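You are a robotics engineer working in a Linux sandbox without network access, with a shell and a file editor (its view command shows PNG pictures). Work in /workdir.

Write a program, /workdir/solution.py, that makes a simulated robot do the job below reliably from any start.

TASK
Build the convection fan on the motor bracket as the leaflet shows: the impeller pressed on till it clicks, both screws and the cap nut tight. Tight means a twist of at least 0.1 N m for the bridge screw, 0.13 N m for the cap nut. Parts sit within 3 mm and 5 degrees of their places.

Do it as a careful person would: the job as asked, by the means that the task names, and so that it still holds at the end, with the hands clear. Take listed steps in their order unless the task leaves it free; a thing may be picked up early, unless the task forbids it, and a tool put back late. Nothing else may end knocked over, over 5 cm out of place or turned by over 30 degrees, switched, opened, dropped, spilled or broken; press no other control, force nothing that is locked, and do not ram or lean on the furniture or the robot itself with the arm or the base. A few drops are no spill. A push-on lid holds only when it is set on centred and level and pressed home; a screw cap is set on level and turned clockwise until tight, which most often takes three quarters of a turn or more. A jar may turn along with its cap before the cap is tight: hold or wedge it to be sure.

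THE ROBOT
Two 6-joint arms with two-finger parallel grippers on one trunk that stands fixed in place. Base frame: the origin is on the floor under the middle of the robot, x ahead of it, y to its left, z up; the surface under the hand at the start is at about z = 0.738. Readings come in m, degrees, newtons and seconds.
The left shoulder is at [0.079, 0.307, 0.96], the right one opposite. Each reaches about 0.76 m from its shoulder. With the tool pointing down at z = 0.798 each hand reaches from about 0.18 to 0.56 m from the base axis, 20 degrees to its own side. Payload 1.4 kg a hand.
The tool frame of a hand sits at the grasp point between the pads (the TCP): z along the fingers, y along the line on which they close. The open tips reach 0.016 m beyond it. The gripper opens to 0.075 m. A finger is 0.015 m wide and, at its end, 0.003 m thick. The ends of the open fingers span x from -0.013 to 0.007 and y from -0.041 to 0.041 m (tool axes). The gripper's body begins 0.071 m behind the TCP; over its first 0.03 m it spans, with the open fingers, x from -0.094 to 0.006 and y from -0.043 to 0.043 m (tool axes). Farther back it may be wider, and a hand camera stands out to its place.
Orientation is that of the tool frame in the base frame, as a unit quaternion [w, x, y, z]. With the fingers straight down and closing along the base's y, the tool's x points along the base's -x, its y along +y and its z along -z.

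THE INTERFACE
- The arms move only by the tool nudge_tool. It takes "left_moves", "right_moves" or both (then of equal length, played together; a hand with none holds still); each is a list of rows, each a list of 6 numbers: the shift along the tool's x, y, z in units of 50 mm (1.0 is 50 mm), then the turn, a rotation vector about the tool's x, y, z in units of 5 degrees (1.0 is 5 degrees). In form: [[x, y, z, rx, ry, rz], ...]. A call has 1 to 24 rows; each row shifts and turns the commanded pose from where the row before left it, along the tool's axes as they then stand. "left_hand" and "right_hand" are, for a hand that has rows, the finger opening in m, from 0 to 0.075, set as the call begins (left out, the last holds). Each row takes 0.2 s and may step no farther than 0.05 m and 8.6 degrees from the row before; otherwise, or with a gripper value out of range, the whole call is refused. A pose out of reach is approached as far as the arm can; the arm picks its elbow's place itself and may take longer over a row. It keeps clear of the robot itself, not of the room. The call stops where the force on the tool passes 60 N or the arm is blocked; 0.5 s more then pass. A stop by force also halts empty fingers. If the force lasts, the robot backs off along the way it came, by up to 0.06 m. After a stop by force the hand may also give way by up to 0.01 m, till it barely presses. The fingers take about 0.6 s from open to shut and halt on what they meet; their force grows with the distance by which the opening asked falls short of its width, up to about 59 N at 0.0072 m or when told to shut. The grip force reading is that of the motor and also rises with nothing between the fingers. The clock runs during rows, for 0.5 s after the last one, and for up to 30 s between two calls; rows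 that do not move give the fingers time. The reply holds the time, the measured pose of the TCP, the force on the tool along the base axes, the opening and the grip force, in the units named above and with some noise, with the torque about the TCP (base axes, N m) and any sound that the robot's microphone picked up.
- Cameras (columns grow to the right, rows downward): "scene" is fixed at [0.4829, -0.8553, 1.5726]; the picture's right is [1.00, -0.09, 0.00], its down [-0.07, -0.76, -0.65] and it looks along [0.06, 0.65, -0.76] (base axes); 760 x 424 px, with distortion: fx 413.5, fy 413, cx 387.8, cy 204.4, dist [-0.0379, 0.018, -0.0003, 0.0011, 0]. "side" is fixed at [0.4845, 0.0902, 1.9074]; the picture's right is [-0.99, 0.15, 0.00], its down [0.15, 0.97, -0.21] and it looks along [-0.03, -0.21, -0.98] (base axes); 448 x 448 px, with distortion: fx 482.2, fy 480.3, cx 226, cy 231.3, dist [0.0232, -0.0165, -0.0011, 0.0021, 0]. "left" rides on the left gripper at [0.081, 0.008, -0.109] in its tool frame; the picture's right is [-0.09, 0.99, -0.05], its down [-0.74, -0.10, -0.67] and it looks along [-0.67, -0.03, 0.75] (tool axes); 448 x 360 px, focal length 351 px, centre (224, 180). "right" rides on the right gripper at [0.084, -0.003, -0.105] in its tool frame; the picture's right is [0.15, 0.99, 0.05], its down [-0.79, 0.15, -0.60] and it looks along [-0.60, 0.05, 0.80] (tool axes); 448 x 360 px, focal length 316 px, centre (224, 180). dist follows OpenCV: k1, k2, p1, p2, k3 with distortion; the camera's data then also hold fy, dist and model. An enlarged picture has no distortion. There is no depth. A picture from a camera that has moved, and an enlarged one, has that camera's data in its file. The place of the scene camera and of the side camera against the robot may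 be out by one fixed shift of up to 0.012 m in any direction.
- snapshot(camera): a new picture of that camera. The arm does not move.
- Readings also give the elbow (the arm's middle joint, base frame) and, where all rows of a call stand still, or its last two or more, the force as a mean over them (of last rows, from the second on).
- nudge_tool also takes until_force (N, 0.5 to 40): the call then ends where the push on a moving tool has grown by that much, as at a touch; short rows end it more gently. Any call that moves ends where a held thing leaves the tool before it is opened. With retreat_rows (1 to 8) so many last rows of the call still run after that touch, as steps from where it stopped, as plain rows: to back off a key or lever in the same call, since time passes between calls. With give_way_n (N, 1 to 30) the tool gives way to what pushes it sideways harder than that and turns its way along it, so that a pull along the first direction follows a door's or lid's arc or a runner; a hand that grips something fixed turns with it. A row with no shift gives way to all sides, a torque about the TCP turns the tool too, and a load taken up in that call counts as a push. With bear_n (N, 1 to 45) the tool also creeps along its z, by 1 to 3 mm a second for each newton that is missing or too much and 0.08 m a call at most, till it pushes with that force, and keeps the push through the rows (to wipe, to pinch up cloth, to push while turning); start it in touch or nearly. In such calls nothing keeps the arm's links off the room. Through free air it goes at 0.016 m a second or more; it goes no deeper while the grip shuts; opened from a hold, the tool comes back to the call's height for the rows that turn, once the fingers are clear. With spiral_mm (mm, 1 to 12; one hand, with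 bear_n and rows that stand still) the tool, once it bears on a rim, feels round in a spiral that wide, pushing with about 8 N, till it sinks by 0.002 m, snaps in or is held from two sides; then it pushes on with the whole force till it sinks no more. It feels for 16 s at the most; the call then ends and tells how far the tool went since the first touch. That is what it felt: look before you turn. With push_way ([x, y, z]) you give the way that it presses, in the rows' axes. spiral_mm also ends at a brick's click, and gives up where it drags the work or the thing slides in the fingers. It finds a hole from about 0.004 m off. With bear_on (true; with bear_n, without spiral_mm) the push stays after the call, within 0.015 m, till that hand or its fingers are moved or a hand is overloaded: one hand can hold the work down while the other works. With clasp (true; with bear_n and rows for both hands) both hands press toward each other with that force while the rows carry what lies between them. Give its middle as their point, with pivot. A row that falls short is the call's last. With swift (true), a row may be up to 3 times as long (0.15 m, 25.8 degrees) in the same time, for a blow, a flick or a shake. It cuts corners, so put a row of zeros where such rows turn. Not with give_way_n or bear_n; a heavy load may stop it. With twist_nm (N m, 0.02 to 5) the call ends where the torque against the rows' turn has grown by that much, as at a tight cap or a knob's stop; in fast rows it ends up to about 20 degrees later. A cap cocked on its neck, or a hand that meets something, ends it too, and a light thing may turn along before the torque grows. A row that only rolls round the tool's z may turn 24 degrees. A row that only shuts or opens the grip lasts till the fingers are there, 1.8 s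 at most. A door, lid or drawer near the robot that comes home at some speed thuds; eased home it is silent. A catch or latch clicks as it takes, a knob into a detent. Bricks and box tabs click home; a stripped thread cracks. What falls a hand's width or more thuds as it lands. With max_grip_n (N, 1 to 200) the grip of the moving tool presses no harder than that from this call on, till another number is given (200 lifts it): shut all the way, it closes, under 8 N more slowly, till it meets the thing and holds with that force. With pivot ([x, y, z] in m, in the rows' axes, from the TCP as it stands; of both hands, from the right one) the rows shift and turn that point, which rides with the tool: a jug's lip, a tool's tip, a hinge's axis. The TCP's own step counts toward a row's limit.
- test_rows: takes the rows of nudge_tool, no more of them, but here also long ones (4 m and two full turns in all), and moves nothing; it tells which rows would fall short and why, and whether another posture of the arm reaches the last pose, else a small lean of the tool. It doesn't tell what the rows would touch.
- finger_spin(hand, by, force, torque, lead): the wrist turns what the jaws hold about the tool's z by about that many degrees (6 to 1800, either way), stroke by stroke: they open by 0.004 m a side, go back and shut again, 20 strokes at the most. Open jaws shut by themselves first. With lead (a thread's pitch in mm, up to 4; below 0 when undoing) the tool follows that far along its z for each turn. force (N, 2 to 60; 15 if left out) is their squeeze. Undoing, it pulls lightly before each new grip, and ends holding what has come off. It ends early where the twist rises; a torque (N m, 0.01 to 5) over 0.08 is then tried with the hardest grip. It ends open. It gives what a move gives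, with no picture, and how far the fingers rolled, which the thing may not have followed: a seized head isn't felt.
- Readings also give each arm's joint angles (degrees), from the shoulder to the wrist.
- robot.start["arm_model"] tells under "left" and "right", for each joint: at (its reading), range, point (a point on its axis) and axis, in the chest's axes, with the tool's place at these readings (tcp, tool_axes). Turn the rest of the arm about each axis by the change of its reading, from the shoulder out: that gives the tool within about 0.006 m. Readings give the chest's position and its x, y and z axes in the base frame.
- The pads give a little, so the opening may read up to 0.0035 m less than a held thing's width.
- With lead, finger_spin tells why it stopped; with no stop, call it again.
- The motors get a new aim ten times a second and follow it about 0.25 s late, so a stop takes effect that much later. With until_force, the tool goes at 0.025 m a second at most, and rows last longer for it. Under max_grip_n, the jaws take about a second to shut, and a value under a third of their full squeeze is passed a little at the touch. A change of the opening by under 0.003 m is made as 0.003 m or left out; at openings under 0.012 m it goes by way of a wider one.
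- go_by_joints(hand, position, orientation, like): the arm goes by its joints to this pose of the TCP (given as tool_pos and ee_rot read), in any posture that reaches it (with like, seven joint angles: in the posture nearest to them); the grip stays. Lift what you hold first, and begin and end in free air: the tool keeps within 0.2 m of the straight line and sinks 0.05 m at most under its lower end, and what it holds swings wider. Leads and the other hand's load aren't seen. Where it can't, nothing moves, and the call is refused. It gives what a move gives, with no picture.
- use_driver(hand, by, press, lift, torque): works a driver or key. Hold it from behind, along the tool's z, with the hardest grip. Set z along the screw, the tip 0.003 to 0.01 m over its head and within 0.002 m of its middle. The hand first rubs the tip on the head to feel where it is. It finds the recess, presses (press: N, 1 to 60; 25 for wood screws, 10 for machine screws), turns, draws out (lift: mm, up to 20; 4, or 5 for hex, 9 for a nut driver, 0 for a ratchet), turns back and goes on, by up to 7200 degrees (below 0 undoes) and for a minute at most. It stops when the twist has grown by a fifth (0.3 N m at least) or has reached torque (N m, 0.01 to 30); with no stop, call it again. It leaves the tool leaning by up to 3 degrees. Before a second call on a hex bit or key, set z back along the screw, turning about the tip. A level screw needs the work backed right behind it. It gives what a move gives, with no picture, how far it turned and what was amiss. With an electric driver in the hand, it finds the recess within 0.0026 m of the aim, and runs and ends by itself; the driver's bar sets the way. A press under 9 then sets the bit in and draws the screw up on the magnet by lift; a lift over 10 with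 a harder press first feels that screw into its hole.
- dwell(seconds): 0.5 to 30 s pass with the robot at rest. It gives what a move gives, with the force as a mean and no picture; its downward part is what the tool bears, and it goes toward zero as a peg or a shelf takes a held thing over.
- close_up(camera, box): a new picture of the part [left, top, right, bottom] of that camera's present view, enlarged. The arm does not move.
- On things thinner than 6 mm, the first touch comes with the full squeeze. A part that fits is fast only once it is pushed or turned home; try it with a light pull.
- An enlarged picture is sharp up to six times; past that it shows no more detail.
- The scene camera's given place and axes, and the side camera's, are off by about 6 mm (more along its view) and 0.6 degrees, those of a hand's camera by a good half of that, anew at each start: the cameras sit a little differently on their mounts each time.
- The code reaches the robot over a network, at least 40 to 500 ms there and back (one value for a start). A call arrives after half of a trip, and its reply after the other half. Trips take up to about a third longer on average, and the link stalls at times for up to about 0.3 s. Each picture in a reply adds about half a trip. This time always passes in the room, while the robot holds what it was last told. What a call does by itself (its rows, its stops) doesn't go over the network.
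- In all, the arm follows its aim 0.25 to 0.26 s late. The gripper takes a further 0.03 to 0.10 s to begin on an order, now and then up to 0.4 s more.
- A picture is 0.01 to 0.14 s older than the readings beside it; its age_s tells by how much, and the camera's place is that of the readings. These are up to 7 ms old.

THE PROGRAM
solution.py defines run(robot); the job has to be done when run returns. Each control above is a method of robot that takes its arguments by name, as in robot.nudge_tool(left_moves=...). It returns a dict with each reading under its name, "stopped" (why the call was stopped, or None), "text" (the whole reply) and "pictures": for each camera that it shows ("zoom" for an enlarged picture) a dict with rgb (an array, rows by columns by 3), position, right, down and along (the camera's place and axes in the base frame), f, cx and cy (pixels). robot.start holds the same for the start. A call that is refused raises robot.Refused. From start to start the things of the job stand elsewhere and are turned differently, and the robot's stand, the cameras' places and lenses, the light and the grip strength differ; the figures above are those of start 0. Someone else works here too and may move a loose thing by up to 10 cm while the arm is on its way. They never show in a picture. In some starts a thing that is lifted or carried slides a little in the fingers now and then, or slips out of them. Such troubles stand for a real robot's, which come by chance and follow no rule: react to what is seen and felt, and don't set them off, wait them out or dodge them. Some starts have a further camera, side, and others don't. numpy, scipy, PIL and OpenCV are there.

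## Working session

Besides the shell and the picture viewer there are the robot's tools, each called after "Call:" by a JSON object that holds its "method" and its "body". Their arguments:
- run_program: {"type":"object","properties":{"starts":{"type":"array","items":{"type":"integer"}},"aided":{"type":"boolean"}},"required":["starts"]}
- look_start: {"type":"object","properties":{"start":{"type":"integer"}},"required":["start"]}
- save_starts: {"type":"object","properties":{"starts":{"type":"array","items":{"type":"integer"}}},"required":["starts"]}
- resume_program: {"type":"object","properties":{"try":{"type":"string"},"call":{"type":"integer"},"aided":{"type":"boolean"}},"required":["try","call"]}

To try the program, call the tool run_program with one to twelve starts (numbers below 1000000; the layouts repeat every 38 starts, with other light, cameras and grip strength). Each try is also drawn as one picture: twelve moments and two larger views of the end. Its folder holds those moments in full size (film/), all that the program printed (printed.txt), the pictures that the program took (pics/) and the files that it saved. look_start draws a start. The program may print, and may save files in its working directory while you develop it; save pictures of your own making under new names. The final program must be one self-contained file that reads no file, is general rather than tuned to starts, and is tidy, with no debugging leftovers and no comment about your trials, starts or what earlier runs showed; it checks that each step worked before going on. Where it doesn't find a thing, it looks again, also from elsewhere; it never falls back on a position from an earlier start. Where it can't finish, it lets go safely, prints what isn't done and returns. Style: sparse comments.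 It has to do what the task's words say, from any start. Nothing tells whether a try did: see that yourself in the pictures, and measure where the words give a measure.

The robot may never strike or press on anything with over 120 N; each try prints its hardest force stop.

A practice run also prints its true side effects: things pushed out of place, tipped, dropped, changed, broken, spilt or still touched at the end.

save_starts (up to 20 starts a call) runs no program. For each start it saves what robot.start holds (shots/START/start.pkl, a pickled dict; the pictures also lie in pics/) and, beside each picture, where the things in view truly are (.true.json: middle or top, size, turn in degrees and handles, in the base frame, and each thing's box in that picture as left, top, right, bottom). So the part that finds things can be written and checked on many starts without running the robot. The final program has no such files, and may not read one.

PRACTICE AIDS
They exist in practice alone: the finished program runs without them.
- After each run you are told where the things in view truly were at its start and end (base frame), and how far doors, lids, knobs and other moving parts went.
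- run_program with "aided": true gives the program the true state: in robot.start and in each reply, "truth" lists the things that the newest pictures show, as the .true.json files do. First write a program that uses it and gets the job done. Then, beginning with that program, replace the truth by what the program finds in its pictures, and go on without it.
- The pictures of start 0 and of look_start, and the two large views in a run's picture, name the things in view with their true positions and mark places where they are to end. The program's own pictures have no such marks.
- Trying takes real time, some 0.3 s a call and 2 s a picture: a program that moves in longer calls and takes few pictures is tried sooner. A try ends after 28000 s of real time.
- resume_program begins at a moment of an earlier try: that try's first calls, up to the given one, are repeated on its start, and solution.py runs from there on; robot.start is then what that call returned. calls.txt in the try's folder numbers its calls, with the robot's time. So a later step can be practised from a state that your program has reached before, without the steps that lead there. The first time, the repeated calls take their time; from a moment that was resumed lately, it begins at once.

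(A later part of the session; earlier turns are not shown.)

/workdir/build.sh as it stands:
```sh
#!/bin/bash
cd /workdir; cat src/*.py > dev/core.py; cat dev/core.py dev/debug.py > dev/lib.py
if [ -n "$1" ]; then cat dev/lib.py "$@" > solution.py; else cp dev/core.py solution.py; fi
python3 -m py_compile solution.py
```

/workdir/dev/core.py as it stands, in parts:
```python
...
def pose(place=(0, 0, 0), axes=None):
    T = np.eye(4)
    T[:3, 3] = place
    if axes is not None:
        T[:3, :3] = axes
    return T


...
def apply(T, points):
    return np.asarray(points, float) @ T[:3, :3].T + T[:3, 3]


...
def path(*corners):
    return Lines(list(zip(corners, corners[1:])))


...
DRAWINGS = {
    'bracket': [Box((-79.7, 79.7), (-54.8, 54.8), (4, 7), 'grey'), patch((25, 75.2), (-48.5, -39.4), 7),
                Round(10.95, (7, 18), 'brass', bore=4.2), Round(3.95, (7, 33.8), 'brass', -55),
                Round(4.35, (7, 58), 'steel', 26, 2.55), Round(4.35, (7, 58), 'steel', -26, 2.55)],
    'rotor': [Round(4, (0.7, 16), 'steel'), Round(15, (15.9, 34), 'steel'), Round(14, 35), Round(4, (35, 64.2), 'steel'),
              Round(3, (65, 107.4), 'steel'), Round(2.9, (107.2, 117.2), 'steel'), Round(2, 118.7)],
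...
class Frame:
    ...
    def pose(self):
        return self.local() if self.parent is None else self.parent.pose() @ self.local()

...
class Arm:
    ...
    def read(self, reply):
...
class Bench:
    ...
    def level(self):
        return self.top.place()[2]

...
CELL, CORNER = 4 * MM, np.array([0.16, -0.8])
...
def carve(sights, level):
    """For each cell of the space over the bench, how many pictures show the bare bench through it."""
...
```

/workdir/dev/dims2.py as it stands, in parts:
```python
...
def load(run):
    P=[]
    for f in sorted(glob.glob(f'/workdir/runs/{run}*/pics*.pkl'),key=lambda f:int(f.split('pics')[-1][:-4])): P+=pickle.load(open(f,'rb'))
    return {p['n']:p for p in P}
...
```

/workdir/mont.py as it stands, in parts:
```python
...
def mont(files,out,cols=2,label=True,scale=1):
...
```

```bash
cd /workdir && cat src/k_find.py dev/debug.py dev/one.py dev/e17.py dev/e18.py dev/fake.py dev/det.py det.sh lg.sh ed.py; cat /tmp/t.py
```

```text
# ---------------------------------------------------------------- finding things

CELL, CORNER = 4 * MM, np.array([0.16, -0.8])


def probes(kind, eye):
    """Some points of a part that show their tone to an eye in the part's frame, and those tones."""
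    shapes, points, tones = DRAWINGS[kind], [], []
    for shape in shapes:
        if shape.solid and shape.tone:
            skin = shape.skin(2 * MM)
            inner = skin - np.clip(0.25 * (skin - skin.mean(0)), -3 * MM, 3 * MM)
            keep = ~covered(shapes, eye, skin, -0.03 * MM)
            for hole in shapes:
                if isinstance(hole, Round) and not hole.solid and hole.radius > 8 * MM and kind != 'rotor':
                    keep &= norm(skin - hole.centre - UP * hole.high, axis=1) > hole.radius
            points += list(inner[keep])
            tones += [shape.tone] * keep.sum()
    chosen = np.random.default_rng(0).permutation(len(points))[:48]
    return np.array(points)[chosen], np.array(tones)[chosen]


def carve(sights, level):
    """For each cell of the space over the bench, how many pictures show the bare bench through it."""
    votes = np.zeros((60, 400, 200), np.uint8)
    for view, C in sights:
        bare = cv2.erode(cv2.medianBlur(view.tones()['bench'].astype(np.uint8), 3), None)
        lens = np.array([[view.f, 0, view.centre[0]], [0, view.f, view.centre[1]], [0, 0, 1]]) @ inv(C)[:3]
        for k, layer in enumerate(votes):
            plane = np.array([[CELL, 0, CORNER[0]], [0, CELL, CORNER[1]], [0, 0, level + k * CELL], [0, 0, 1]])
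            layer += cv2.warpPerspective(bare, lens @ plane, layer.shape[::-1], flags=cv2.WARP_INVERSE_MAP)
    return votes


def in_reach(points):
    return (points[:, 0] > 0.17) & (np.hypot(points[:, 0] - 0.08, abs(points[:, 1]) - 0.2) < 0.75)


class Finder(Hands):
    """Surveys the bench and finds parts by their colours and edges."""

    def __init__(self, robot):
        super().__init__(robot)
        self.fresh, self.doubts = {}, Counter()

    def tone_share(self, view, tones, points, names):
        """The share of points, along the last but one axis, that show their tone."""
        u = view.pixels(apply(inv(view.frame.pose()), points))
        x, y = np.moveaxis(u.round().clip(0, view.size - 1).astype(int), -1, 0)
        names = np.broadcast_to(names, x.shape[-1])
        return sum(tones[name][y[..., names == name], x[..., names == name]].sum(-1) for name in set(names)) / len(names)

    def candidates(self, view, tones, kind, attitude):
        """Poses at which a part could lie, by the colours alone, each with a score."""
        C, (points, names) = view.frame.pose(), probes(kind, attitude[2, :3])
        points = apply(attitude, points)
        middle = points.mean(0)
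        size = norm(points - middle, axis=1).max()
        step = max(2, int(0.3 * min(size, 2.2 * points.std(0)[:2].min()) * view.f / (C[2, 3] - self.level())))
        pixels = np.mgrid[4:view.size[0] - 4:step, 4:view.size[1] - 4:step].reshape(2, -1).T
        rays = np.column_stack([(pixels - view.centre) / view.f, np.ones(len(pixels))]) @ C[:3, :3].T
        spots = C[:3, 3] + rays * (self.level() + middle[2] - C[2, 3]) / np.minimum(rays[:, 2:], -0.05)
        spots, circle = spots[in_reach(spots)], np.column_stack([np.cos(TURNS), np.sin(TURNS), 0 * TURNS])
        spots = spots[self.tone_share(view, tones, spots[:, None] + circle[::2] * 0.4 * size, names[:12]) > 0.2]
        if len(spots):
            spots = spots[~self.hider(view)(apply(inv(C), spots))]
        period = SYMMETRY.get(kind, 0) if abs(attitude[2, 2]) > 0.9 else 2 * np.pi
        turns = np.arange(0, period if period > 3 else 1e-3, 30 * DEG if size < 0.02 else 15 * DEG)
        scores = np.zeros((len(turns), len(spots)))
        for row, turn in zip(scores, turns):
            offsets = (points - middle) @ rot(UP * turn).T
            row += self.tone_share(view, tones, spots[:, None] + offsets, names)
            row -= 0.6 * self.tone_share(view, tones, spots[:, None] + offsets * 2.4, names)
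        bare = self.tone_share(view, tones, spots[:, None] + circle * (1.4 * size + 6 * MM), 'bench')
        score = scores.max(0) + np.minimum(bare - 0.4, 0.3 * (bare - 0.4))
        found = []
        while len(found) < 4 and score.max(initial=0) > 0.42:
            k = score.argmax()
            found.append((score[k], yawed(turns[scores[:, k].argmax()], spots[k]) @ pose(-middle) @ attitude))
            score[norm(spots - spots[k], axis=1) < 1.5 * size] = 0
        return found

    def overlap(self, thing):
        """The share of a thing that would lie within others."""
        points, inside = apply(thing.pose(), 0.75 * thing.skin + 0.25 * thing.middle), 0
        for other in self.things:
            if other is not thing:
                inside += Hull(other.skin / MM).distance(apply(inv(other.pose()), points)) < 0
        return np.mean(inside)

    def confirm(self, camera, kind, T, attitude):
        """Takes an enlarged picture of a candidate, and adds the part if its edges and colours are there."""
        thing = self.add(kind, T, np.zeros(6))
        view = self.zoom(camera, thing.place(thing.middle), 1.3 * thing.size + 0.01) if self.overlap(thing) < 0.4 else None
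        if view:
            thing.fix(view.frame, T)
            fit = self.compare(view, thing, thing.doubt(deviations(2 + 50 * thing.size, 3, 1, 5), pivot=thing.middle), np.pi)
            if fit:
                thing.fix(self.top, view.frame.pose() @ fit.T)
                points, names = probes(kind, inv(fit.T)[:3, 3])
                colour = self.tone_share(view, view.tones(), apply(thing.pose(), points), names)
                say('confirm', camera, kind, thing.place() / MM, f'{fit.score:.2f} {fit.share:.2f} {fit.count} {colour:.2f} {self.overlap(thing):.2f}'); DBG(view, thing, fit)
                if fit.good(0.55) and fit.share > 0.7 and colour > 0.55 and self.overlap(thing) < 0.2:
                    T = thing.pose() @ inv(attitude)
                    thing.fix(self.top, yawed(yaw_of(T), [*T[:2, 3], self.level()]) @ attitude)
                    thing.loosen(thing.doubt(deviations(100, 0.1, 0.1, 20)))
                    self.take(view, thing, fit)
                    self.fresh[thing] = camera if camera in self.fixed else None
                    return thing
        self.forget(thing)
        return None

    def missing(self):
        return PARTS - Counter(thing.kind for thing in self.things)

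    def spot(self, camera, view):
        """Looks for all missing parts in a picture."""
        known = np.zeros(view.rgb.shape[:2], np.uint8)
        for thing in self.things:
            for shape in filter(lambda shape: shape.solid, thing.shapes):
                pixels = view.pixels(apply(inv(view.frame.pose()) @ thing.pose(), shape.skin(5 * MM)))
                if view.inside(pixels, -20).any():
                    cv2.fillConvexPoly(known, cv2.convexHull(pixels.round().clip(-3000, 3000).astype(np.int32)), 1)
        known = cv2.dilate(known, None) > 0
        tones = {tone: mask | known if tone == 'bench' else mask & ~known for tone, mask in view.tones().items()}
        for kind in self.missing():
            found = [(score, T, attitude) for attitude in attitudes(kind)
                     for score, T in self.candidates(view, tones, kind, attitude)]
            for score, T, attitude in sorted(found, key=lambda entry: -entry[0])[:self.missing()[kind] + 2]:
                if self.missing()[kind]:
                    say('cand', kind, T[:3, 3] / MM, round(score, 2))
                    self.confirm(camera, kind, T, attitude)

    def visit(self, arm, inward, radius, tilt, roll, lean):
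        heading = inward * arm.mirror * DEG
        axes = hand_axes(heading, tilt * DEG, lean * arm.mirror * DEG) @ rot(UP * roll * arm.mirror * DEG)
        self.travel(arm, pose(arm.base + rot(UP * heading) @ [radius, 0, 0.06], axes), 0.075)

    def shows(self, view, thing):
        points = apply(inv(view.frame.pose()) @ thing.pose(), thing.skin[::1 + len(thing.skin) // 60])
        return np.mean(view.inside(view.pixels(points), 8) & ~self.hider(view, thing)(points))

    def scan(self, camera, view):
        """Gets its bearings from the large known things, checks fresh finds from this side, and looks for more."""
        large = [thing for thing in self.things if thing.size > 0.025 and self.shows(view, thing) > 0.4]
        for thing in sorted(large, key=lambda thing: -thing.size):
            self.measure(view, thing, least=0.55)
        if self.things and np.trace(self.belief.relation(view.frame, self.things[0])[1][:2, :2]) > 0.012 ** 2:
            return
        for thing in [thing for thing in self.fresh if self.fresh[thing] != camera and self.shows(view, thing) > 0.9]:
            close = self.zoom(camera, thing.place(thing.middle), 1.3 * thing.size + 0.01)
            if self.measure(close, thing, thing.doubt(deviations(1, 0, 0, 3), pivot=thing.middle), 0.5, np.pi):
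                del self.fresh[thing]
            else:
                say('unconfirmed', thing.kind, camera)
                self.doubts[thing] += 1
                if self.doubts[thing] > 2:
                    del self.fresh[thing]
                    self.forget(thing)
        self.spot(camera, view)

    def survey(self):
        sights = []
        for arm in self.arms:
            self.park(arm)
        for camera, y in itertools.product(self.fixed, (-0.1, 0.2, -0.4)):
            view = self.zoom(camera, np.array([0.5, y, self.level()]), 0.2)
            if view:
                self.scan(camera, view)
                sights.append((view, None, None))
        for arm, stop in itertools.product(self.arms, LOOKOUTS):
            self.visit(arm, *stop)
            view = self.shoot(arm.side)
            self.measure_fingers(arm, view)
            self.scan(arm.side, view)
            sights.append((view, arm, arm.q))
        return [(view, arm.pose(q) @ arm.camera.local() if arm else view.frame.pose()) for view, arm, q in sights]

LOOKOUTS = [(-35, 0.27, 8, 0, 0), (5, 0.27, 8, 0, 0), (45, 0.27, 8, 0, 0), (45, 0.42, 22, 100, 0), (5, 0.45, 25, 100, 0),
            (5, 0.45, 22, 100, 30), (45, 0.45, 22, 100, 30), (5, 0.45, 25, -100, 0), (-30, 0.42, 22, -100, 0)]
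PARTS = Counter({'bracket': 1, 'impeller': 1, 'stator': 1, 'disc': 1, 'bridge': 1, 'rotor': 1, 'nut': 1, 'washer': 1,
                 'long spacer': 2, 'short spacer': 2, 'bush': 1, 'collar': 1, 'screw': 2})
def attitudes(kind):
    return {'screw': [LYING_SCREW], 'washer': [pose(UP * 0.012)]}.get(kind, [np.eye(4)])

# ======== development harness ========
import pickle as _pk, time as _time, traceback as _tb
np.set_printoptions(suppress=True, precision=2, linewidth=200)
_OUT = None; _N = [0]; _PICS = []; _CALLS = []; TRUTH = {}; _FITS = []; SAVE_FITS = True; KEEP = True
NAMES = {'motor bracket': 'bracket', 'motor rotor': 'rotor', 'motor stator': 'stator', 'thrust bush': 'bush', 'bearing bridge': 'bridge', 'cooling disc': 'disc', 'shaft collar': 'collar', 'fiber washer': 'washer', 'bridge screw': 'screw', 'fan impeller': 'impeller', 'cap nut': 'nut', 'long spacer': 'long spacer', 'short spacer': 'short spacer'}
def say(*a):
    print(f'#{_N[0]}', *a, file=_OUT, flush=True)
_STD = ('tool_pos', 'ee_rot', 'contact_force', 'mean force', 'wrist_torque', 'grip_width', 'grasp_force', 'joint angles', 'elbow', 'chest', 'joints allow', 'times; it', 'taken', 'stops so far')
class Spy:
    def __init__(s, robot): s.r = robot; s.start = robot.start; s.Refused = robot.Refused
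    def __getattr__(s, name):
        f = getattr(s.r, name)
        def call(**kw):
            _N[0] += 1
            r = f(**kw)
            ex = [l for l in r['text'].split('\n') if not l.startswith('t:') and not any(k in l.split(':')[0] for k in _STD)]
            if ex or r['stopped']: say('  REPLY', name, r['stopped'], ex)
            if 'truth' in r: TRUTH['now'] = r['truth']
            _CALLS.append((_N[0], name, kw, {k: v for k, v in r.items() if k != 'pictures'}))
            return r
        return call
def draw(view, items, sc=1, im=None):
    if im is None: im = cv2.resize(np.ascontiguousarray(view.rgb[..., ::-1]), None, fx=sc, fy=sc, interpolation=cv2.INTER_CUBIC)
    for shapes, T, col, hid in items:
        P = outline(shapes, T, 4 * T[2, 3] / view.f)[0]; P = apply(T, P)
        if hid: P = P[~hid(P)]
        for x, y in view.pixels(P).clip(-9, 3000): cv2.circle(im, (int(round((x + .5) * sc - .5)), int(round((y + .5) * sc - .5))), sc // 2, col, -1)
    return im
_shoot = Bench.shoot
def shoot(self, camera, box=None):
    v = _shoot(self, camera, box); v.n = _N[0]; v.cam = camera
    if KEEP: _PICS.append(dict(n=v.n, cam=camera, png=cv2.imencode('.jpg', v.rgb, [1, 97])[1], f=v.f, cx=v.centre[0] + .5, cy=v.centre[1] + .5, C=v.frame.pose(), level=self.level(), arms=[(a.q.copy(), a.width, a.pose(), a.mount, a.camera.local(), a.play.copy(), a.held and a.held.kind) for a in self.arms], truth=TRUTH.get('now'), things=[(t.kind, t.pose()) for t in self.things]))
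    return v
Bench.shoot = shoot
_match = match
def match(view, shapes, guesses, hidden):
    fit = _match(view, shapes, guesses, hidden); expected = guesses[len(guesses) // 2][0]
    name = next((n for n, s in DRAWINGS.items() if s is shapes or shapes[0] in s), 'other')
    if hasattr(view, 'n') and SAVE_FITS:
        C = view.frame.pose()
        if fit:
            say(f'   fit {view.cam} {name} score {fit.score:.2f} n {fit.count} share {fit.share:.2f} strain {fit.strain:.1f} d', C[:3, :3] @ (fit.T[:3, 3] - expected[:3, 3]) / MM, (C @ expected)[:3, :3] @ untwist(inv(expected) @ fit.T)[3:] / DEG)
            _FITS.append(dict(n=view.n, name=name, T=fit.T, info=fit.info, pull=fit.pull, score=fit.score, strain=fit.strain))
        else: say(f'   fit {view.cam} {name} none')
        view.im = draw(view, [(shapes, fit.T, (0, 0, 255) if fit.good(.45) else (255, 0, 255), hidden)] if fit else [(shapes, expected, (255, 255, 0), hidden)], im=getattr(view, 'im', None)); view.k = getattr(view, 'k', 0) + 1
        if fit: cv2.putText(view.im, f'{name} {fit.score:.2f} {fit.strain:.0f}', (3, 15 + 13 * view.k), 0, .4, (0, 255, 255), 1)
        cv2.imwrite(f'f{view.n:04d}.jpg', view.im, [1, 90])
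    return fit
def true_pose(t, level):
    k = NAMES[t['name']]; c = np.array(t['centre']); T = yawed(t['yaw'] * DEG, [c[0], c[1], level + (0.012 if k == 'washer' else 0)])
    if k == 'stator': T = T @ pose([-0.016, 0, 0])
    if k == 'screw': T = T @ yawed(np.pi / 2) @ pose([-.0078, 0, 0]) @ LYING_SCREW
    return T
def run(robot):
    global _OUT
    _OUT = open('log.txt', 'w'); t0 = _time.time()
    if 'truth' in robot.start: TRUTH['now'] = robot.start['truth']
    try: main(Spy(robot))
    except Exception: say(_tb.format_exc()); print('EXC', _tb.format_exc()[-300:])
    finally:
        say('real', _time.time() - t0, 'cpu', _time.process_time())
        _pk.dump((_CALLS, _FITS), open('log.pkl', 'wb'))
        for k in range(0, len(_PICS), 60): _pk.dump(_PICS[k:k + 60], open(f'pics{k // 60}.pkl', 'wb'))

def from_truth(B, robot):
    TR = [t for t in robot.start['truth'] if t['name'] in NAMES]
    level = np.mean([t['centre'][2] - t['size'][2] / 2 for t in TR if NAMES[t['name']] not in ('washer', 'screw')])
    B.top.T = pose(UP * level); B.belief.fade(B.top.own, .1, 0)
    for t in TR: B.add(NAMES[t['name']], true_pose(t, level), deviations(1.5, 0, 0, 1 if NAMES[t['name']] != 'screw' else 3))
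    edge = min(t['centre'][0] for t in TR) - .03
    B.edge = edge
    B.mounted['bracket'] = next(t for t in B.things if t.kind == 'bracket')
def calibrate(B):
    for A in B.arms: A.relax()
    for A in B.arms:
        br = min((t for t in B.things if t.kind in ('bracket', 'stator')), key=lambda t: norm(t.place() - A.base) + .1 * (t.kind == 'stator'))
        P = br.place() + UP * .01; far = max(0, norm((P - A.base)[:2]) - .42) * 150
        for w, (h, yaw, tilt) in zip((.075, .04, .075), [(.18, 0, 10), (.13, -30, 30), (.16, 60, 10)]):
            for extra in range(0, 40, 5):
                Rr = hand_axes(bearing(P - A.base), (tilt + extra) * DEG) @ rot(UP * yaw * DEG); T = pose(P - Rr @ np.array([-.5 * (h - .05), 0, h]), Rr)
                if slack(A.joints(T)) > 0 and Space(B, A).room(A.joints(T), w) > .02:
                    B.travel(A, T, w); v = B.shoot(A.side); B.measure_fingers(A, v); B.measure(v, br); break

class _P(_pk.Pickler):
    def persistent_id(s, o):
        if isinstance(o, Spy): return 'robot'
        if isinstance(o, type) and globals().get(o.__name__) is o and o.__module__ == Spy.__module__: return 'c:' + o.__name__
        if isinstance(o, list):
            for k, v in DRAWINGS.items():
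                if v is o: return 'd:' + k
def save_state(obj):
    with open(f'state{_N[0]}.pkl', 'wb') as f: _P(f).dump(obj)
    say('CHECKPOINT')
def load_state(run, n, robot):
    class U(_pk.Unpickler):
        def persistent_load(s, p): return robot if p == 'robot' else globals()[p[2:]] if p[0] == 'c' else DRAWINGS[p[2:]]
    _N[0] = n
    return U(open(f'/workdir/runs/{run}/state{n}.pkl', 'rb')).load()
if not hasattr(Bench, 'inland'): Bench.inland = lambda s, p: p[:, 0] - s.edge
def DBG(*a): pass
def tr(kind):
    return [(np.round(np.array(t['centre']) * 1000).astype(int).tolist(), t['yaw'], t['tilt']) for t in TRUTH.get('now', []) if NAMES.get(t['name']) == kind]
def one(B,seat):
    br=B.mounted['bracket']
    turns={'stator':TURNS[:1],'bridge':TURNS[::12]}.get(seat.kind,TURNS)
    tc={'screw':lambda t:(t/(60*DEG))**2,'nut':lambda t:(t/(4*DEG))**2,'impeller':lambda t:(t/(15*DEG))**2}.get(seat.kind,lambda t:(t/(25*DEG))**2)
    target=lambda:Target([br.pose()@yawed(a,seat.place) for a in turns],seat.top+.015-seat.place[2],tc,{'screw':.003,'nut':0}.get(seat.kind,.012))
    for k in range(3):
      try:
        tg=target()
        cost,hold=min((Plan(B,t).direct(t.pose(),tg) for t in B.things if t.kind==seat.kind and t.parent is B.top),key=lambda p:p[0])
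        say('PLAN',seat.kind,cost,hold and (hold.arm.side,hold.tilt/DEG,hold.opening,hold.cost))
        B.pick(hold); A=hold.arm; break
      except Trouble as e: say('TROUBLE',e)
    c,T,short=target().best(Space(B,A),inv(A.held.local()),hold.width); say('goal',c,short)
    B.mount(A,seat,T,short)
def main(robot):
    B=load_state('031_start15',498,robot)
    B.seats[14].place[2]=.121
    for seat in B.seats[11:15]:
        one(B,seat); say(tr(seat.kind)); save_state(B)
    L,A=B.arms; br=B.mounted['bracket']
    B.wedge(L); say('tip',apply(inv(B.mounted['impeller'].pose())@L.pose(),TIP)/MM); B.zoom('scene',br.place(UP*.1),.1)
    def at(h,z): return pose(br.place([0,0,z]),hand_axes(h))@pose(-TIP)
    def rep(s): say(s,apply(inv(br.pose())@A.pose(),TIP)/MM,'q6',A.q[5]/DEG,A.reply['right_contact_force'],A.reply['right_wrist_torque'][2],A.reply['left_contact_force'],tr('nut'),tr('rotor'),tr('bracket'))
    H=bearing(br.place()-A.base)+np.arange(96,-97,-8)*DEG
    def now(): return H[12]+wrap(yaw_of(A.pose())+np.pi-H[12])
    z=.119
    B.travel(A,at(H[0],z+.03),.036); B.look(A,seat.part); A.relax(); A.go(at(H[0],z),.004)
    rep('start'); save_state(B); stops=0
    for k in range(18):
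        ok=A.follow([A.q]+[A.joints(at(a,z)) for a in H],0,0,False,twist_nm=.17); rep('cw')
        stops=0 if ok else stops+1
        A.send(A.rows_to(A.command(A.q))+[STILL],.036); rep('open')
        if stops==3: break
        A.follow([A.joints(at(a,z)) for a in H[::-1] if a>now()-.05],free=False)
    B.zoom('scene',br.place(UP*.1),.1)
    A.rise(.03,.005); B.shoot('right')
def main(robot):
    global KEEP
    KEEP=False
    B=Hands(robot); out=[]
    def pack(p):
        p=dict(p); p['rgb']=cv2.imencode('.jpg',np.asarray(p['rgb'],np.uint8),[1,98,cv2.IMWRITE_JPEG_SAMPLING_FACTOR,cv2.IMWRITE_JPEG_SAMPLING_FACTOR_444])[1]; return p
    def tiles(cam,n):
        h,w=np.shape(B.lenses[cam]['rgb'])[:2]
        r=robot.snapshot(camera=cam); ps=[pack(r['pictures'][cam])]; C=B.cameras[cam].pose(); L=B.lenses[cam]
        g=apply(inv(C),list(itertools.product(np.arange(.18,.9,.02),np.arange(-.7,.62,.02),(.74,.8)))); u=g[:,:2]/g[:,2:]*L['f']+[L['cx'],L['cy']]
        need={(int(a//(w/n)),int(b//(h/n))) for a,b in u}
        for i in range(n):
            for j in range(n):
                if (i,j) in need: ps.append(pack(robot.close_up(camera=cam,box=[round(i*w/n),round(j*h/n),round((i+1)*w/n),round((j+1)*h/n)])['pictures']['zoom']))
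        out.append(dict(cam=cam,pics=ps,truth=r.get('truth'),replies=[{k:v for k,v in A.reply.items() if k!='pictures'} for A in B.arms]))
    def go(A,inward,radial,tilt,roll,lean=0):
        a=inward*A.mirror*DEG
        T=pose(A.base*[1,1,0]+rot(UP*a)@[radial,0,1.02],hand_axes(a,tilt*DEG,lean*DEG)@rot(UP*roll*DEG))
        q=inverse(T,A.base); say(A.side,inward,radial,tilt,roll,lean,q/DEG,(T@A.mount)[:3,2:].T.ravel())
        A.follow(Space(B,A,extra=[np.zeros((1,3))]).steps([A.q,np.clip(q,LOWEST+2*DEG,HIGHEST-2*DEG)]),rest=2)
    for A in B.arms: A.relax(); go(A,-60,.27,8,0)
    for cam in B.fixed: tiles(cam,6)
    for A in B.arms:
        m=A.mirror
        for p in [(-35,.27,8,0),(5,.27,8,0),(45,.27,8,0),(45,.42,22,100*m),(5,.45,25,100*m),(-30,.42,22,100*m),(-30,.42,22,100*m,30*m),(5,.45,22,100*m,30*m),(45,.45,22,100*m,30*m),(45,.42,22,-100*m),(5,.45,25,-100*m),(-30,.42,22,-100*m)]:
            go(A,*p); tiles(A.side,2)
        go(A,-60,.27,8,0)
    _pk.dump((robot.start,out),open('survey.pkl','wb'))
class Fake:
    Refused=RuntimeError
    def __init__(s,n):
        s.start,s.O=_pk.load(open(f'/workdir/runs/035_start{n}/survey.pkl','rb')); s.now={}; s.n=0
        for o in s.O:
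            for p in o['pics']: p['rgb']=cv2.imdecode(p['rgb'],1)
            if o['cam'] not in('left','right'): s.now[o['cam']]=o
        s.stops=[o for o in s.O if o['cam'] in('left','right')]
        s.truth=list({(t['name'],tuple(np.round(t['centre'],2))):t for o in s.O for t in o['truth'] if t['name'] in NAMES}.values())
        s.start['truth']=s.truth
    def goto(s,B,o):
        s.now[o['cam']]=o; k=o['cam']=='right'; B.arms[k].read(o['replies'][k]); return B.arms[k]
    def snapshot(s,camera): s.n+=1; _N[0]+=1; return {'pictures':{camera:s.now[camera]['pics'][0]}}
    def close_up(s,camera,box):
        s.n+=1; _N[0]+=1; P=s.now[camera]['pics']; p=P[0]; h,w=p['rgb'].shape[:2]; k=w/(box[2]-box[0])
        q=dict(P[-1]); q.pop('dist',None); q.update(f=p['f']*k,cx=(p['cx']-box[0])*k,cy=(p['cy']-box[1])*k); im=np.zeros((h,w,3),np.uint8)
        for t in P:
            r=q['f']/t['f']; M=np.array([[r,0,q['cx']-.5-r*(t['cx']-.5)],[0,r,q['cy']-.5-r*(t['cy']-.5)]])
            m=cv2.warpAffine(np.ones(t['rgb'].shape[:2],np.uint8),M,(w,h),flags=cv2.INTER_NEAREST)>0
            if m.any():
                src=cv2.GaussianBlur(t['rgb'],(0,0),.55*np.sqrt(1/r**2-1)) if r<.97 else t['rgb']
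                im[m]=cv2.warpAffine(src,M,(w,h),flags=cv2.INTER_CUBIC,borderMode=cv2.BORDER_REPLICATE)[m]
        q['rgb']=im; return {'pictures':{'zoom':q}}
exec(open('/workdir/dev/off.py').read()); exec(open('/workdir/dev/fake.py').read())
KEEP=False; LOG=[]
def say(*a): LOG.append(a)
IM=[]
def DBG(v,t,f):
    im=draw(v,[(t.shapes,f.T,(0,0,255),None)],2); u=v.pixels(apply(f.T,t.middle))*2; r=int(v.f*2*(t.size*1.6+.004)/f.T[2,3]); LOG[-1]+=(cv2.resize(cv2.getRectSubPix(im,(2*r,2*r),tuple(u)),(160,160),interpolation=cv2.INTER_AREA),)
for n in map(int,sys.argv[1:]):
    R=Fake(n); B=Finder(R); t0=_time.time(); LOG.clear()
    lev=np.mean([t['centre'][2]-t['size'][2]/2 for t in R.truth if NAMES[t['name']] not in('washer','screw')])
    TP=[(NAMES[t['name']],true_pose(t,lev)) for t in R.truth]; TP+=[('rest',T) for k,T in TP if k=='washer']
    def err(k,p): return min(norm((T[:3,3]-p)[:2]) for kk,T in TP if kk==k)
    B.park=lambda a:0; B.visit=lambda a,*st:R.goto(B,R.stops[12*(a.side=='right')+[0,1,2,3,4,7,8,10,11][LOOKOUTS.index(st)]])
    for A in B.arms: A.read(R.O[0]['replies'][A.side=='right'])
    S=B.survey(); B.robot=None; del B.park,B.visit
    for A in B.arms: A.robot=None
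    for v,_ in S: v.maps={}
    _P(open(f'/tmp/sv{n}.pkl','wb')).dump((B,S,TP,lev))
    print(n,'fresh',[t.kind for t in B.fresh],[a[1:] for a in LOG if a[0]=='unconfirmed'])
    print(n,'end',dict(B.missing()),R.n,round(_time.time()-t0),'level',(B.level()-lev)/MM,[(t.kind,round(err(t.kind,t.place())/MM)) for t in B.things if err(t.kind,t.place())>.012])
    for a,b in zip(LOG,LOG[1:]):
        if b[0]=='confirm':
            e=err(b[2],b[3]*MM); sc=float(b[4].split()[0])
            if (e<.03 and (sc<.6 or float(b[4].split()[3])<.6)) or (e>=.03 and sc>.46): cv2.putText(b[5],f'{n} {b[1]} {b[2]}',(2,12),0,.4,(0,255,255) if e<.03 else (255,0,255)); cv2.putText(b[5],b[4].replace('0.','.'),(2,155),0,.4,(255,255,255)); IM.append(b[5])
IM=IM[:36]; IM+=[IM[0]*0]*(-len(IM)%12); cv2.imwrite(f'/tmp/m{sys.argv[1]}.png',np.vstack([np.hstack(IM[k:k+12]) for k in range(0,len(IM),12)]))
cd /workdir; ./build.sh; export OMP_NUM_THREADS=1 OPENBLAS_NUM_THREADS=1; python3 dev/det.py 0 2 4 5 > /tmp/a 2>&1 & python3 dev/det.py 6 7 9 12 > /tmp/b 2>&1; wait; cat /tmp/a /tmp/b
python3 -c "
import cv2,numpy as np; cv2.imwrite('pics/m.png',np.vstack([cv2.imread('/tmp/m0.png'),cv2.imread('/tmp/m6.png')]))"
#!/bin/bash
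# lg.sh START [RUN] ; F=1 keeps fits
R=$(ls -d /workdir/runs/$2*_start$1 | tail -1); P="  fit|  trim|^ +[~^]+$"; [ -n "$F" ] && P=" none$|  trim|^ +[~^]+$"
grep -v -E "$P" $R/log.txt | sed 's/np.float64//g; s/\(\.[0-9][0-9]\)[0-9]*/\1/g; s/  */ /g' | cut -c1-${W:-170}
def sub(f,a,b,n=1):
    f='/workdir/'+(f if '/' in f else 'src/'+f); s=open(f).read()
    assert s.count(a)>=1 and (n==0 or s.count(a)==n),(f,a,s.count(a)); open(f,'w').write(s.replace(a,b))
def cut(f,a,b,new):
    f='/workdir/'+(f if '/' in f else 'src/'+f); s=open(f).read(); i=s.index(a); j=s.index(b,i) if b else len(s); open(f,'w').write(s[:i]+new+s[j:])
exec(open('/workdir/dev/off.py').read())
def ld(n):
    class U(_pk.Unpickler):
        def persistent_load(s, p): return globals()[p[2:]] if p[0] == 'c' else DRAWINGS[p[2:]]
    return U(open(f'/tmp/sv{n}.pkl','rb')).load()
rows=[]
for n in (0,2,4,5,6,7,9,12):
    B,S,TP,lev=ld(n); V=carve(S,B.level()); ims=[]
    for thr in (1,2):
        occ=V<thr; free=cv2.morphologyEx((~occ[0]).astype(np.uint8),cv2.MORPH_OPEN,np.ones((5,5)))
        k,lab,st,_=cv2.connectedComponentsWithStats(free); top=np.zeros_like(free); cv2.fillConvexPoly(top,cv2.convexHull(cv2.findNonZero((lab==1+st[1:,4].argmax()).astype(np.uint8))),1)
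        cur=occ[0]&(cv2.erode(top,None,iterations=2)>0); H=cur*1.
        for k in range(1,60):
            cur=occ[k]&(cv2.dilate(cur.astype(np.uint8),None)>0); H[cur]=k+1
        im=cv2.applyColorMap((np.sqrt(H/60)*255).astype(np.uint8),cv2.COLORMAP_TURBO); im[(top==0)&(H==0)]=90
        for t in B.things:
            p=((apply(t.pose(),t.skin)[:,:2]-CORNER)/CELL).round().astype(np.int32); cv2.polylines(im,[cv2.convexHull(p)],True,(255,255,255))
        ims.append(im[::-1])
    rows.append(np.vstack(ims))
cv2.imwrite('pics/m.png',cv2.resize(np.hstack(rows),None,fx=1.2,fy=1.2,interpolation=cv2.INTER_NEAREST))
```

View /workdir/start0/pics/000_scene.png

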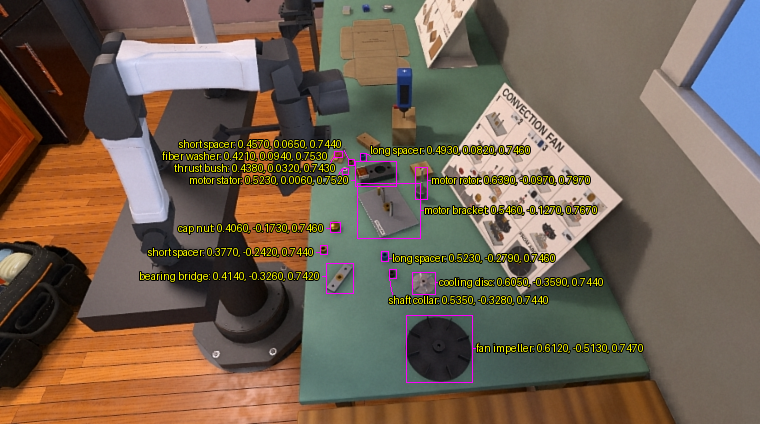

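```bash
cd /workdir && ls /tmp/sv*.pkl; ls; ls runs | tail -20; ls shots | tr '\n' ' '; cat dev/off.py mont.py; cat runs/035_start0/printed.txt | head -30; ls runs/035_start0 | head
```

```text
/tmp/sv0.pkl
/tmp/sv12.pkl
/tmp/sv2.pkl
/tmp/sv4.pkl
/tmp/sv5.pkl
/tmp/sv6.pkl
/tmp/sv7.pkl
/tmp/sv9.pkl
__pycache__
build.sh
det.sh
dev
ed.py
lg.sh
mont.py
pics
runs
shots
show.py
solution.py
src
start0
023_start15
024_start15
025_start15
026_start15
027_start15
028_start15
029_start15
030_start15
031_start15
032_start15
033_start15
034_start15
035_start0
035_start12
035_start2
035_start4
035_start5
035_start6
035_start7
035_start9
0 1 10 11 12 13 14 15 16 17 18 19 2 3 4 5 6 7 8 9 exec(open('/workdir/dev/lib.py').read())
import sys; _OUT=sys.stdout; SAVE_FITS=False
import sys,cv2,numpy as np,os
def mont(files,out,cols=2,label=True,scale=1):
    I=[cv2.imread(f) if isinstance(f,str) else f for f in files]
    if scale!=1: I=[cv2.resize(i,None,fx=scale,fy=scale,interpolation=cv2.INTER_AREA if scale<1 else cv2.INTER_CUBIC) for i in I]
    h=max(i.shape[0] for i in I); w=max(i.shape[1] for i in I)
    W=np.zeros((h*((len(I)+cols-1)//cols),w*cols,3),np.uint8)
    for k,i in enumerate(I):
        i=i.copy()
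        if label and isinstance(files[k],str): cv2.putText(i,os.path.basename(files[k])[:-4],(3,13),0,.45,(0,255,255),1)
        W[k//cols*h:k//cols*h+i.shape[0],k%cols*w:k%cols*w+i.shape[1]]=i
    cv2.imwrite(out,W)
if __name__=='__main__': mont(sys.argv[3:],'/workdir/pics/m.png',int(sys.argv[1]),scale=float(sys.argv[2]))
calls.txt
film
film.png
log.pkl
log.txt
pics
printed.txt
solution.py
survey.pkl
```

```bash
cd /workdir && cat > dev/ld.py <<'E'
exec(open('/workdir/dev/off.py').read())
def ld(n):
    class U(_pk.Unpickler):
        def persistent_load(s, p): return globals()[p[2:]] if p[0] == 'c' else DRAWINGS[p[2:]]
    return U(open(f'/tmp/sv{n}.pkl','rb')).load()
E
cat > /tmp/t.py <<'E'
exec(open('/workdir/dev/ld.py').read())
rows=[]
for n in (0,2,4,5,6,7,9,12):
    B,S,TP,lev=ld(n); V=carve(S,B.level()); ims=[]
    for K in (np.ones((1,1),np.uint8),np.array([[1,0,0],[1,1,0],[1,0,0]],np.uint8)):
        occ=V<1; free=cv2.morphologyEx((~occ[0]).astype(np.uint8),cv2.MORPH_OPEN,np.ones((5,5)))
        k,lab,st,_=cv2.connectedComponentsWithStats(free); top=np.zeros_like(free); cv2.fillConvexPoly(top,cv2.convexHull(cv2.findNonZero((lab==1+st[1:,4].argmax()).astype(np.uint8))),1)
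        known=np.zeros_like(top)
        for t in B.things:
            p=((apply(t.pose(),t.skin)[:,:2]-CORNER)/CELL).round().astype(np.int32); cv2.fillConvexPoly(known,cv2.convexHull(p),1)
        known=cv2.dilate(known,None)
        cur=occ[0]&(cv2.erode(top,None,iterations=2)>0)&(known==0); cur=cv2.morphologyEx(cur.astype(np.uint8),cv2.MORPH_OPEN,np.ones((3,3)))>0; H=cur*1.
        for k in range(1,60):
            cur=occ[k]&(cv2.dilate(cur.astype(np.uint8),K)>0); H[cur]=k+1
        im=cv2.applyColorMap((np.sqrt(H/60)*255).astype(np.uint8),cv2.COLORMAP_TURBO); im[(top==0)&(H==0)]=90
        for t in B.things:
            p=((apply(t.pose(),t.skin)[:,:2]-CORNER)/CELL).round().astype(np.int32); cv2.polylines(im,[cv2.convexHull(p)],True,(255,255,255))
        ims.append(im[::-1])
    rows.append(np.vstack(ims))
cv2.imwrite('pics/m.png',cv2.resize(np.hstack(rows),None,fx=1.2,fy=1.2,interpolation=cv2.INTER_NEAREST))
E
python3 /tmp/t.py; python3 - <<'E'
import sys; sys.path.insert(0,'/workdir')
from mont import mont
import glob
mont([glob.glob(f'/workdir/shots/{n}/pics/*scene.png')[0] for n in (0,2,4,5,6,7,9,12)],'/workdir/pics/m2.png',3,scale=.85)
E
```

```text
(no output)
```

View /workdir/pics/m.png

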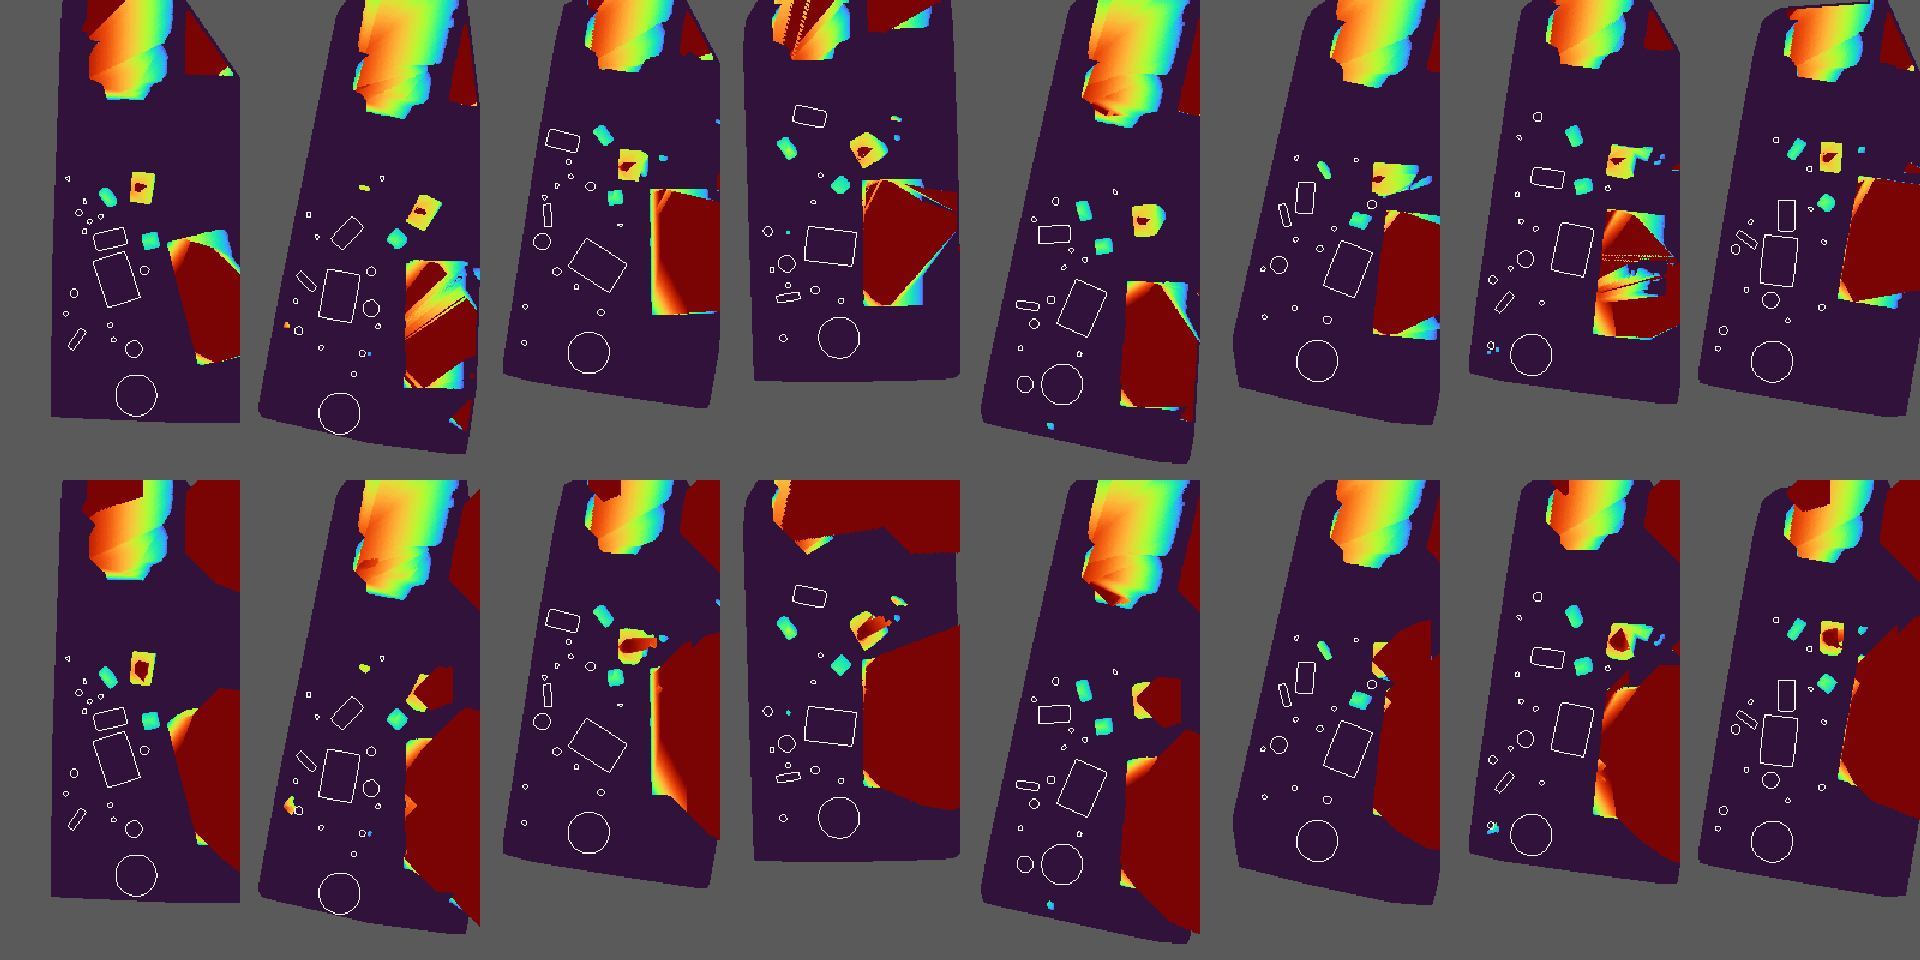

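View /workdir/pics/m2.png

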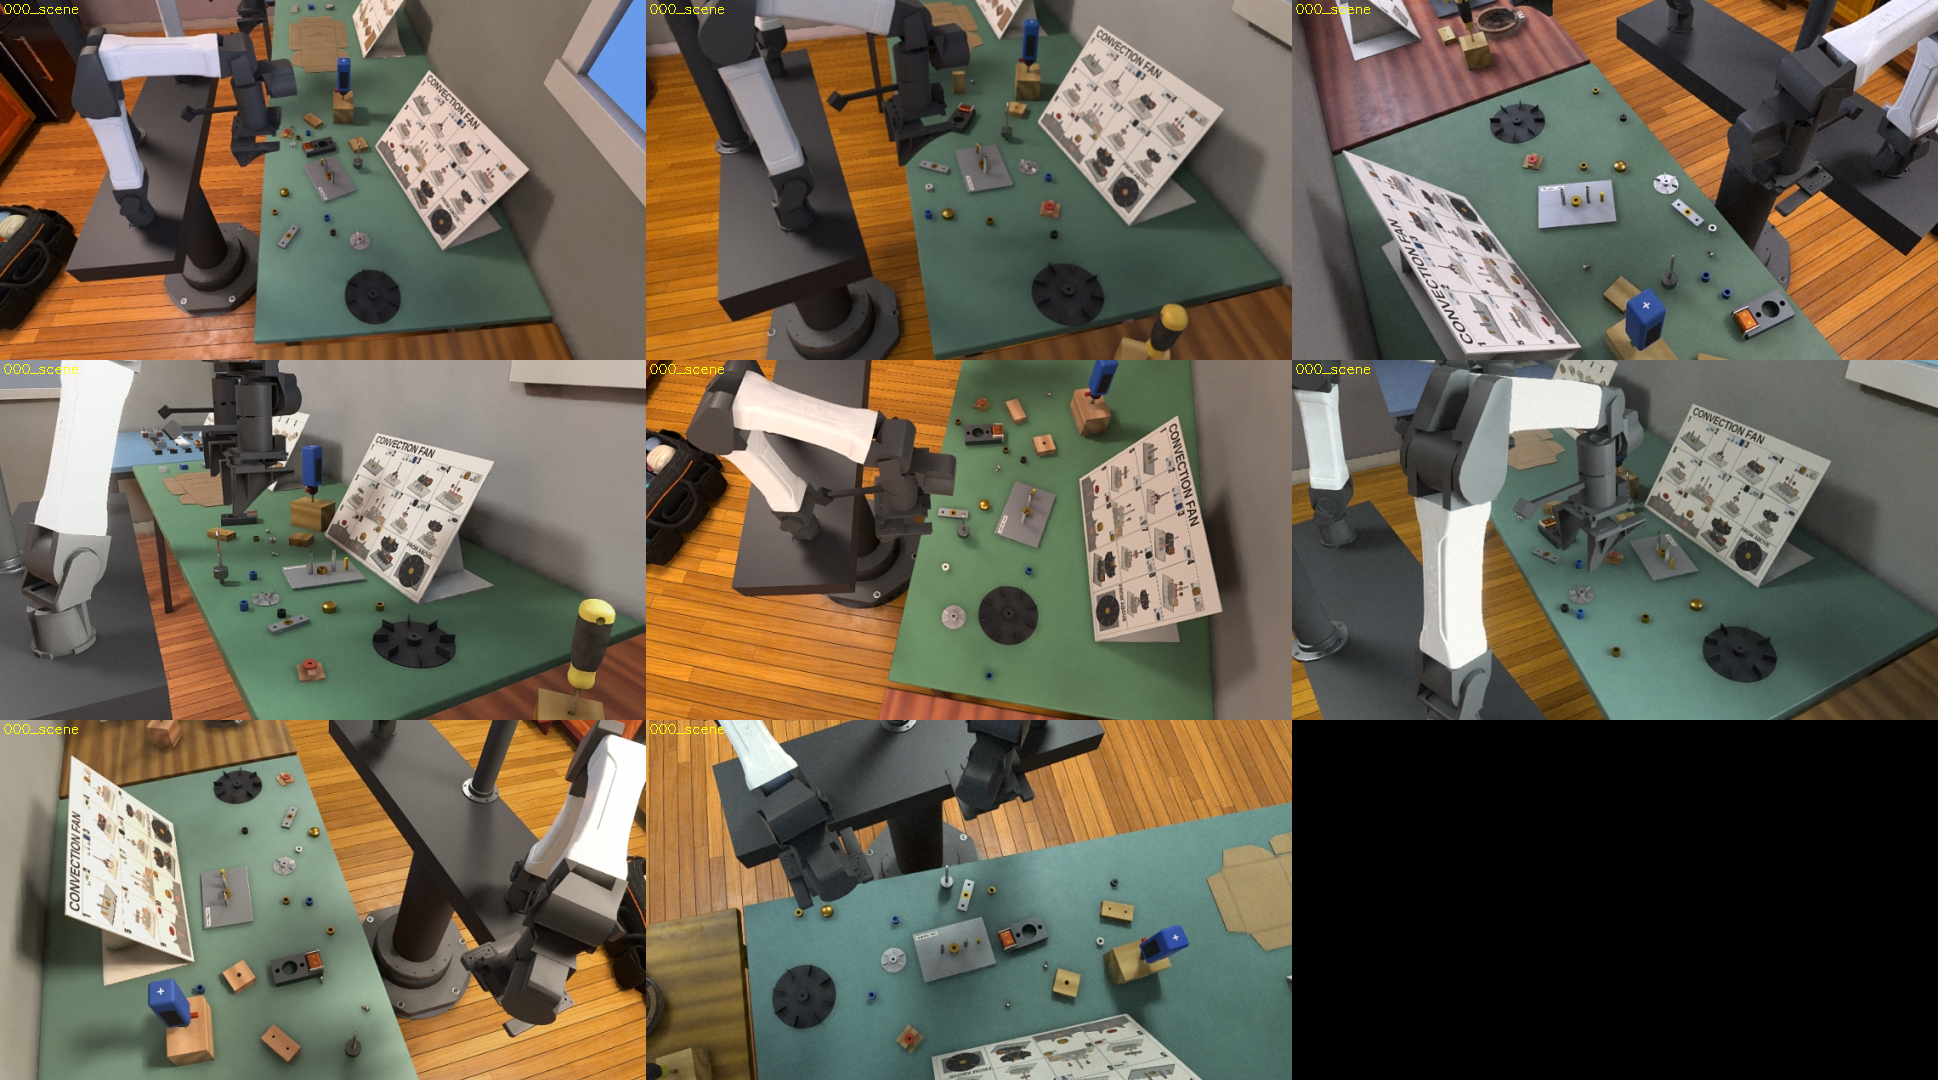

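```bash
cd /workdir && bash det.sh 2>&1 | cut -c1-260; grep -h "REPLY" runs/0[12]*/log.txt runs/03*/log.txt | sed 's/^#[0-9]* *//; s/[0-9]\+\(\.[0-9]*\)\?/N/g' | sort | uniq -c | sort -rn | head -20 | cut -c1-260
```

```text
0 fresh [] []
0 end {} 72 14 level -3.572580360178712 []
2 fresh ['screw'] [('screw', 'side'), ('screw', 'left'), ('screw', 'left'), ('screw', 'left'), ('screw', 'left'), ('screw', 'left')]
2 end {'long spacer': 1} 161 36 level -3.7274428717358754 [('screw', 17)]
4 fresh ['collar', 'stator'] []
4 end {} 71 18 level -1.8702065069544638 [('screw', 15), ('screw', 15)]
5 fresh ['short spacer', 'short spacer'] []
5 end {} 92 18 level -2.32387304067605 []
6 fresh ['long spacer'] []
6 end {} 72 14 level -3.1163424638950277 []
7 fresh [] []
7 end {} 153 33 level -4.203956283707844 [('screw', 14)]
9 fresh [] []
9 end {} 85 21 level -1.6281820006787129 [('screw', 14), ('screw', 16)]
12 fresh [] []
12 end {} 89 22 level -2.8025958034531007 []
     16 REPLY nudge_tool None ['stops so far: N, the hardest at N N']
     10 REPLY nudge_tool stopped in row N (right hand): the force on the tool changed by as much as was asked; the commanded pose now lies on the row's line, as far along as the tool got ["stopped in row N (right hand): the force on the tool changed by as much
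      9 REPLY nudge_tool stopped in row N (right hand): the torque grew by the amount asked; the commanded pose is now the measured one ['stopped in row N (right hand): the torque grew by the amount asked; the commanded pose is now the measured one']
      9 REPLY nudge_tool stopped in row N (left hand): the force on the tool changed by as much as was asked; the commanded pose now lies on the row's line, as far along as the tool got ["stopped in row N (left hand): the force on the tool changed by as much a
      7 REPLY finger_spin the jaws are shut, and hold nothing ['fingers rolled: N', 'strokes: N', 'stopped: the jaws are shut, and hold nothing']
      3 REPLY nudge_tool None ['the left forearm leant on something, up to N N']
      3 REPLY nudge_tool None ['right hand out of reach, approached as far as the arm can: row N (row N: the arm would meet the other arm; short by N m and N degrees)']
      3 REPLY go_by_joints None ['the left forearm leant on something, up to N N']
      3 REPLY go_by_joints None ['stops so far: N, the hardest at N N']
      2 REPLY nudge_tool None ['heard: snap']
      1 REPLY test_rows None ['right hand would fall short: row N (row N: joint N at its end (N is at the shoulder); short by N m and N degrees; no clear posture reaches the last pose from here)']
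      1 REPLY nudge_tool stopped in row N (right hand): the held thing left the tool; the commanded pose is now the measured one ['stopped in row N (right hand): the held thing left the tool; the commanded pose is now the measured one']
      1 REPLY nudge_tool stopped in row N (right hand): the held thing left the tool; the commanded pose is now the measured one ['heard: thud', 'stopped in row N (right hand): the held thing left the tool; the commanded pose is now the measured one']
      1 REPLY nudge_tool stopped in row N (left hand): the arm was blocked (forearm on something outside); the commanded pose is now the measured one ['the left forearm leant on something, up to N N', 'stops so far: N', 'stopped in row N (left hand): the arm w
      1 REPLY nudge_tool None ['right hand out of reach, approached as far as the arm can: row N (row N: joint N at its end (N is at the shoulder); short by N m and N degrees)']
      1 REPLY nudge_tool None ["right hand out of reach, approached as far as the arm can: row N (row N: the arm would meet the robot's body; short by N m and N degrees)"]
      1 REPLY go_by_joints None ['stops so far: N']
      1 REPLY finger_spin the grip shut on nothing ['fingers rolled: N', 'strokes: N', 'stopped: the grip shut on nothing']
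      1 REPLY finger_spin None ['fingers rolled: N', 'strokes: N']
```

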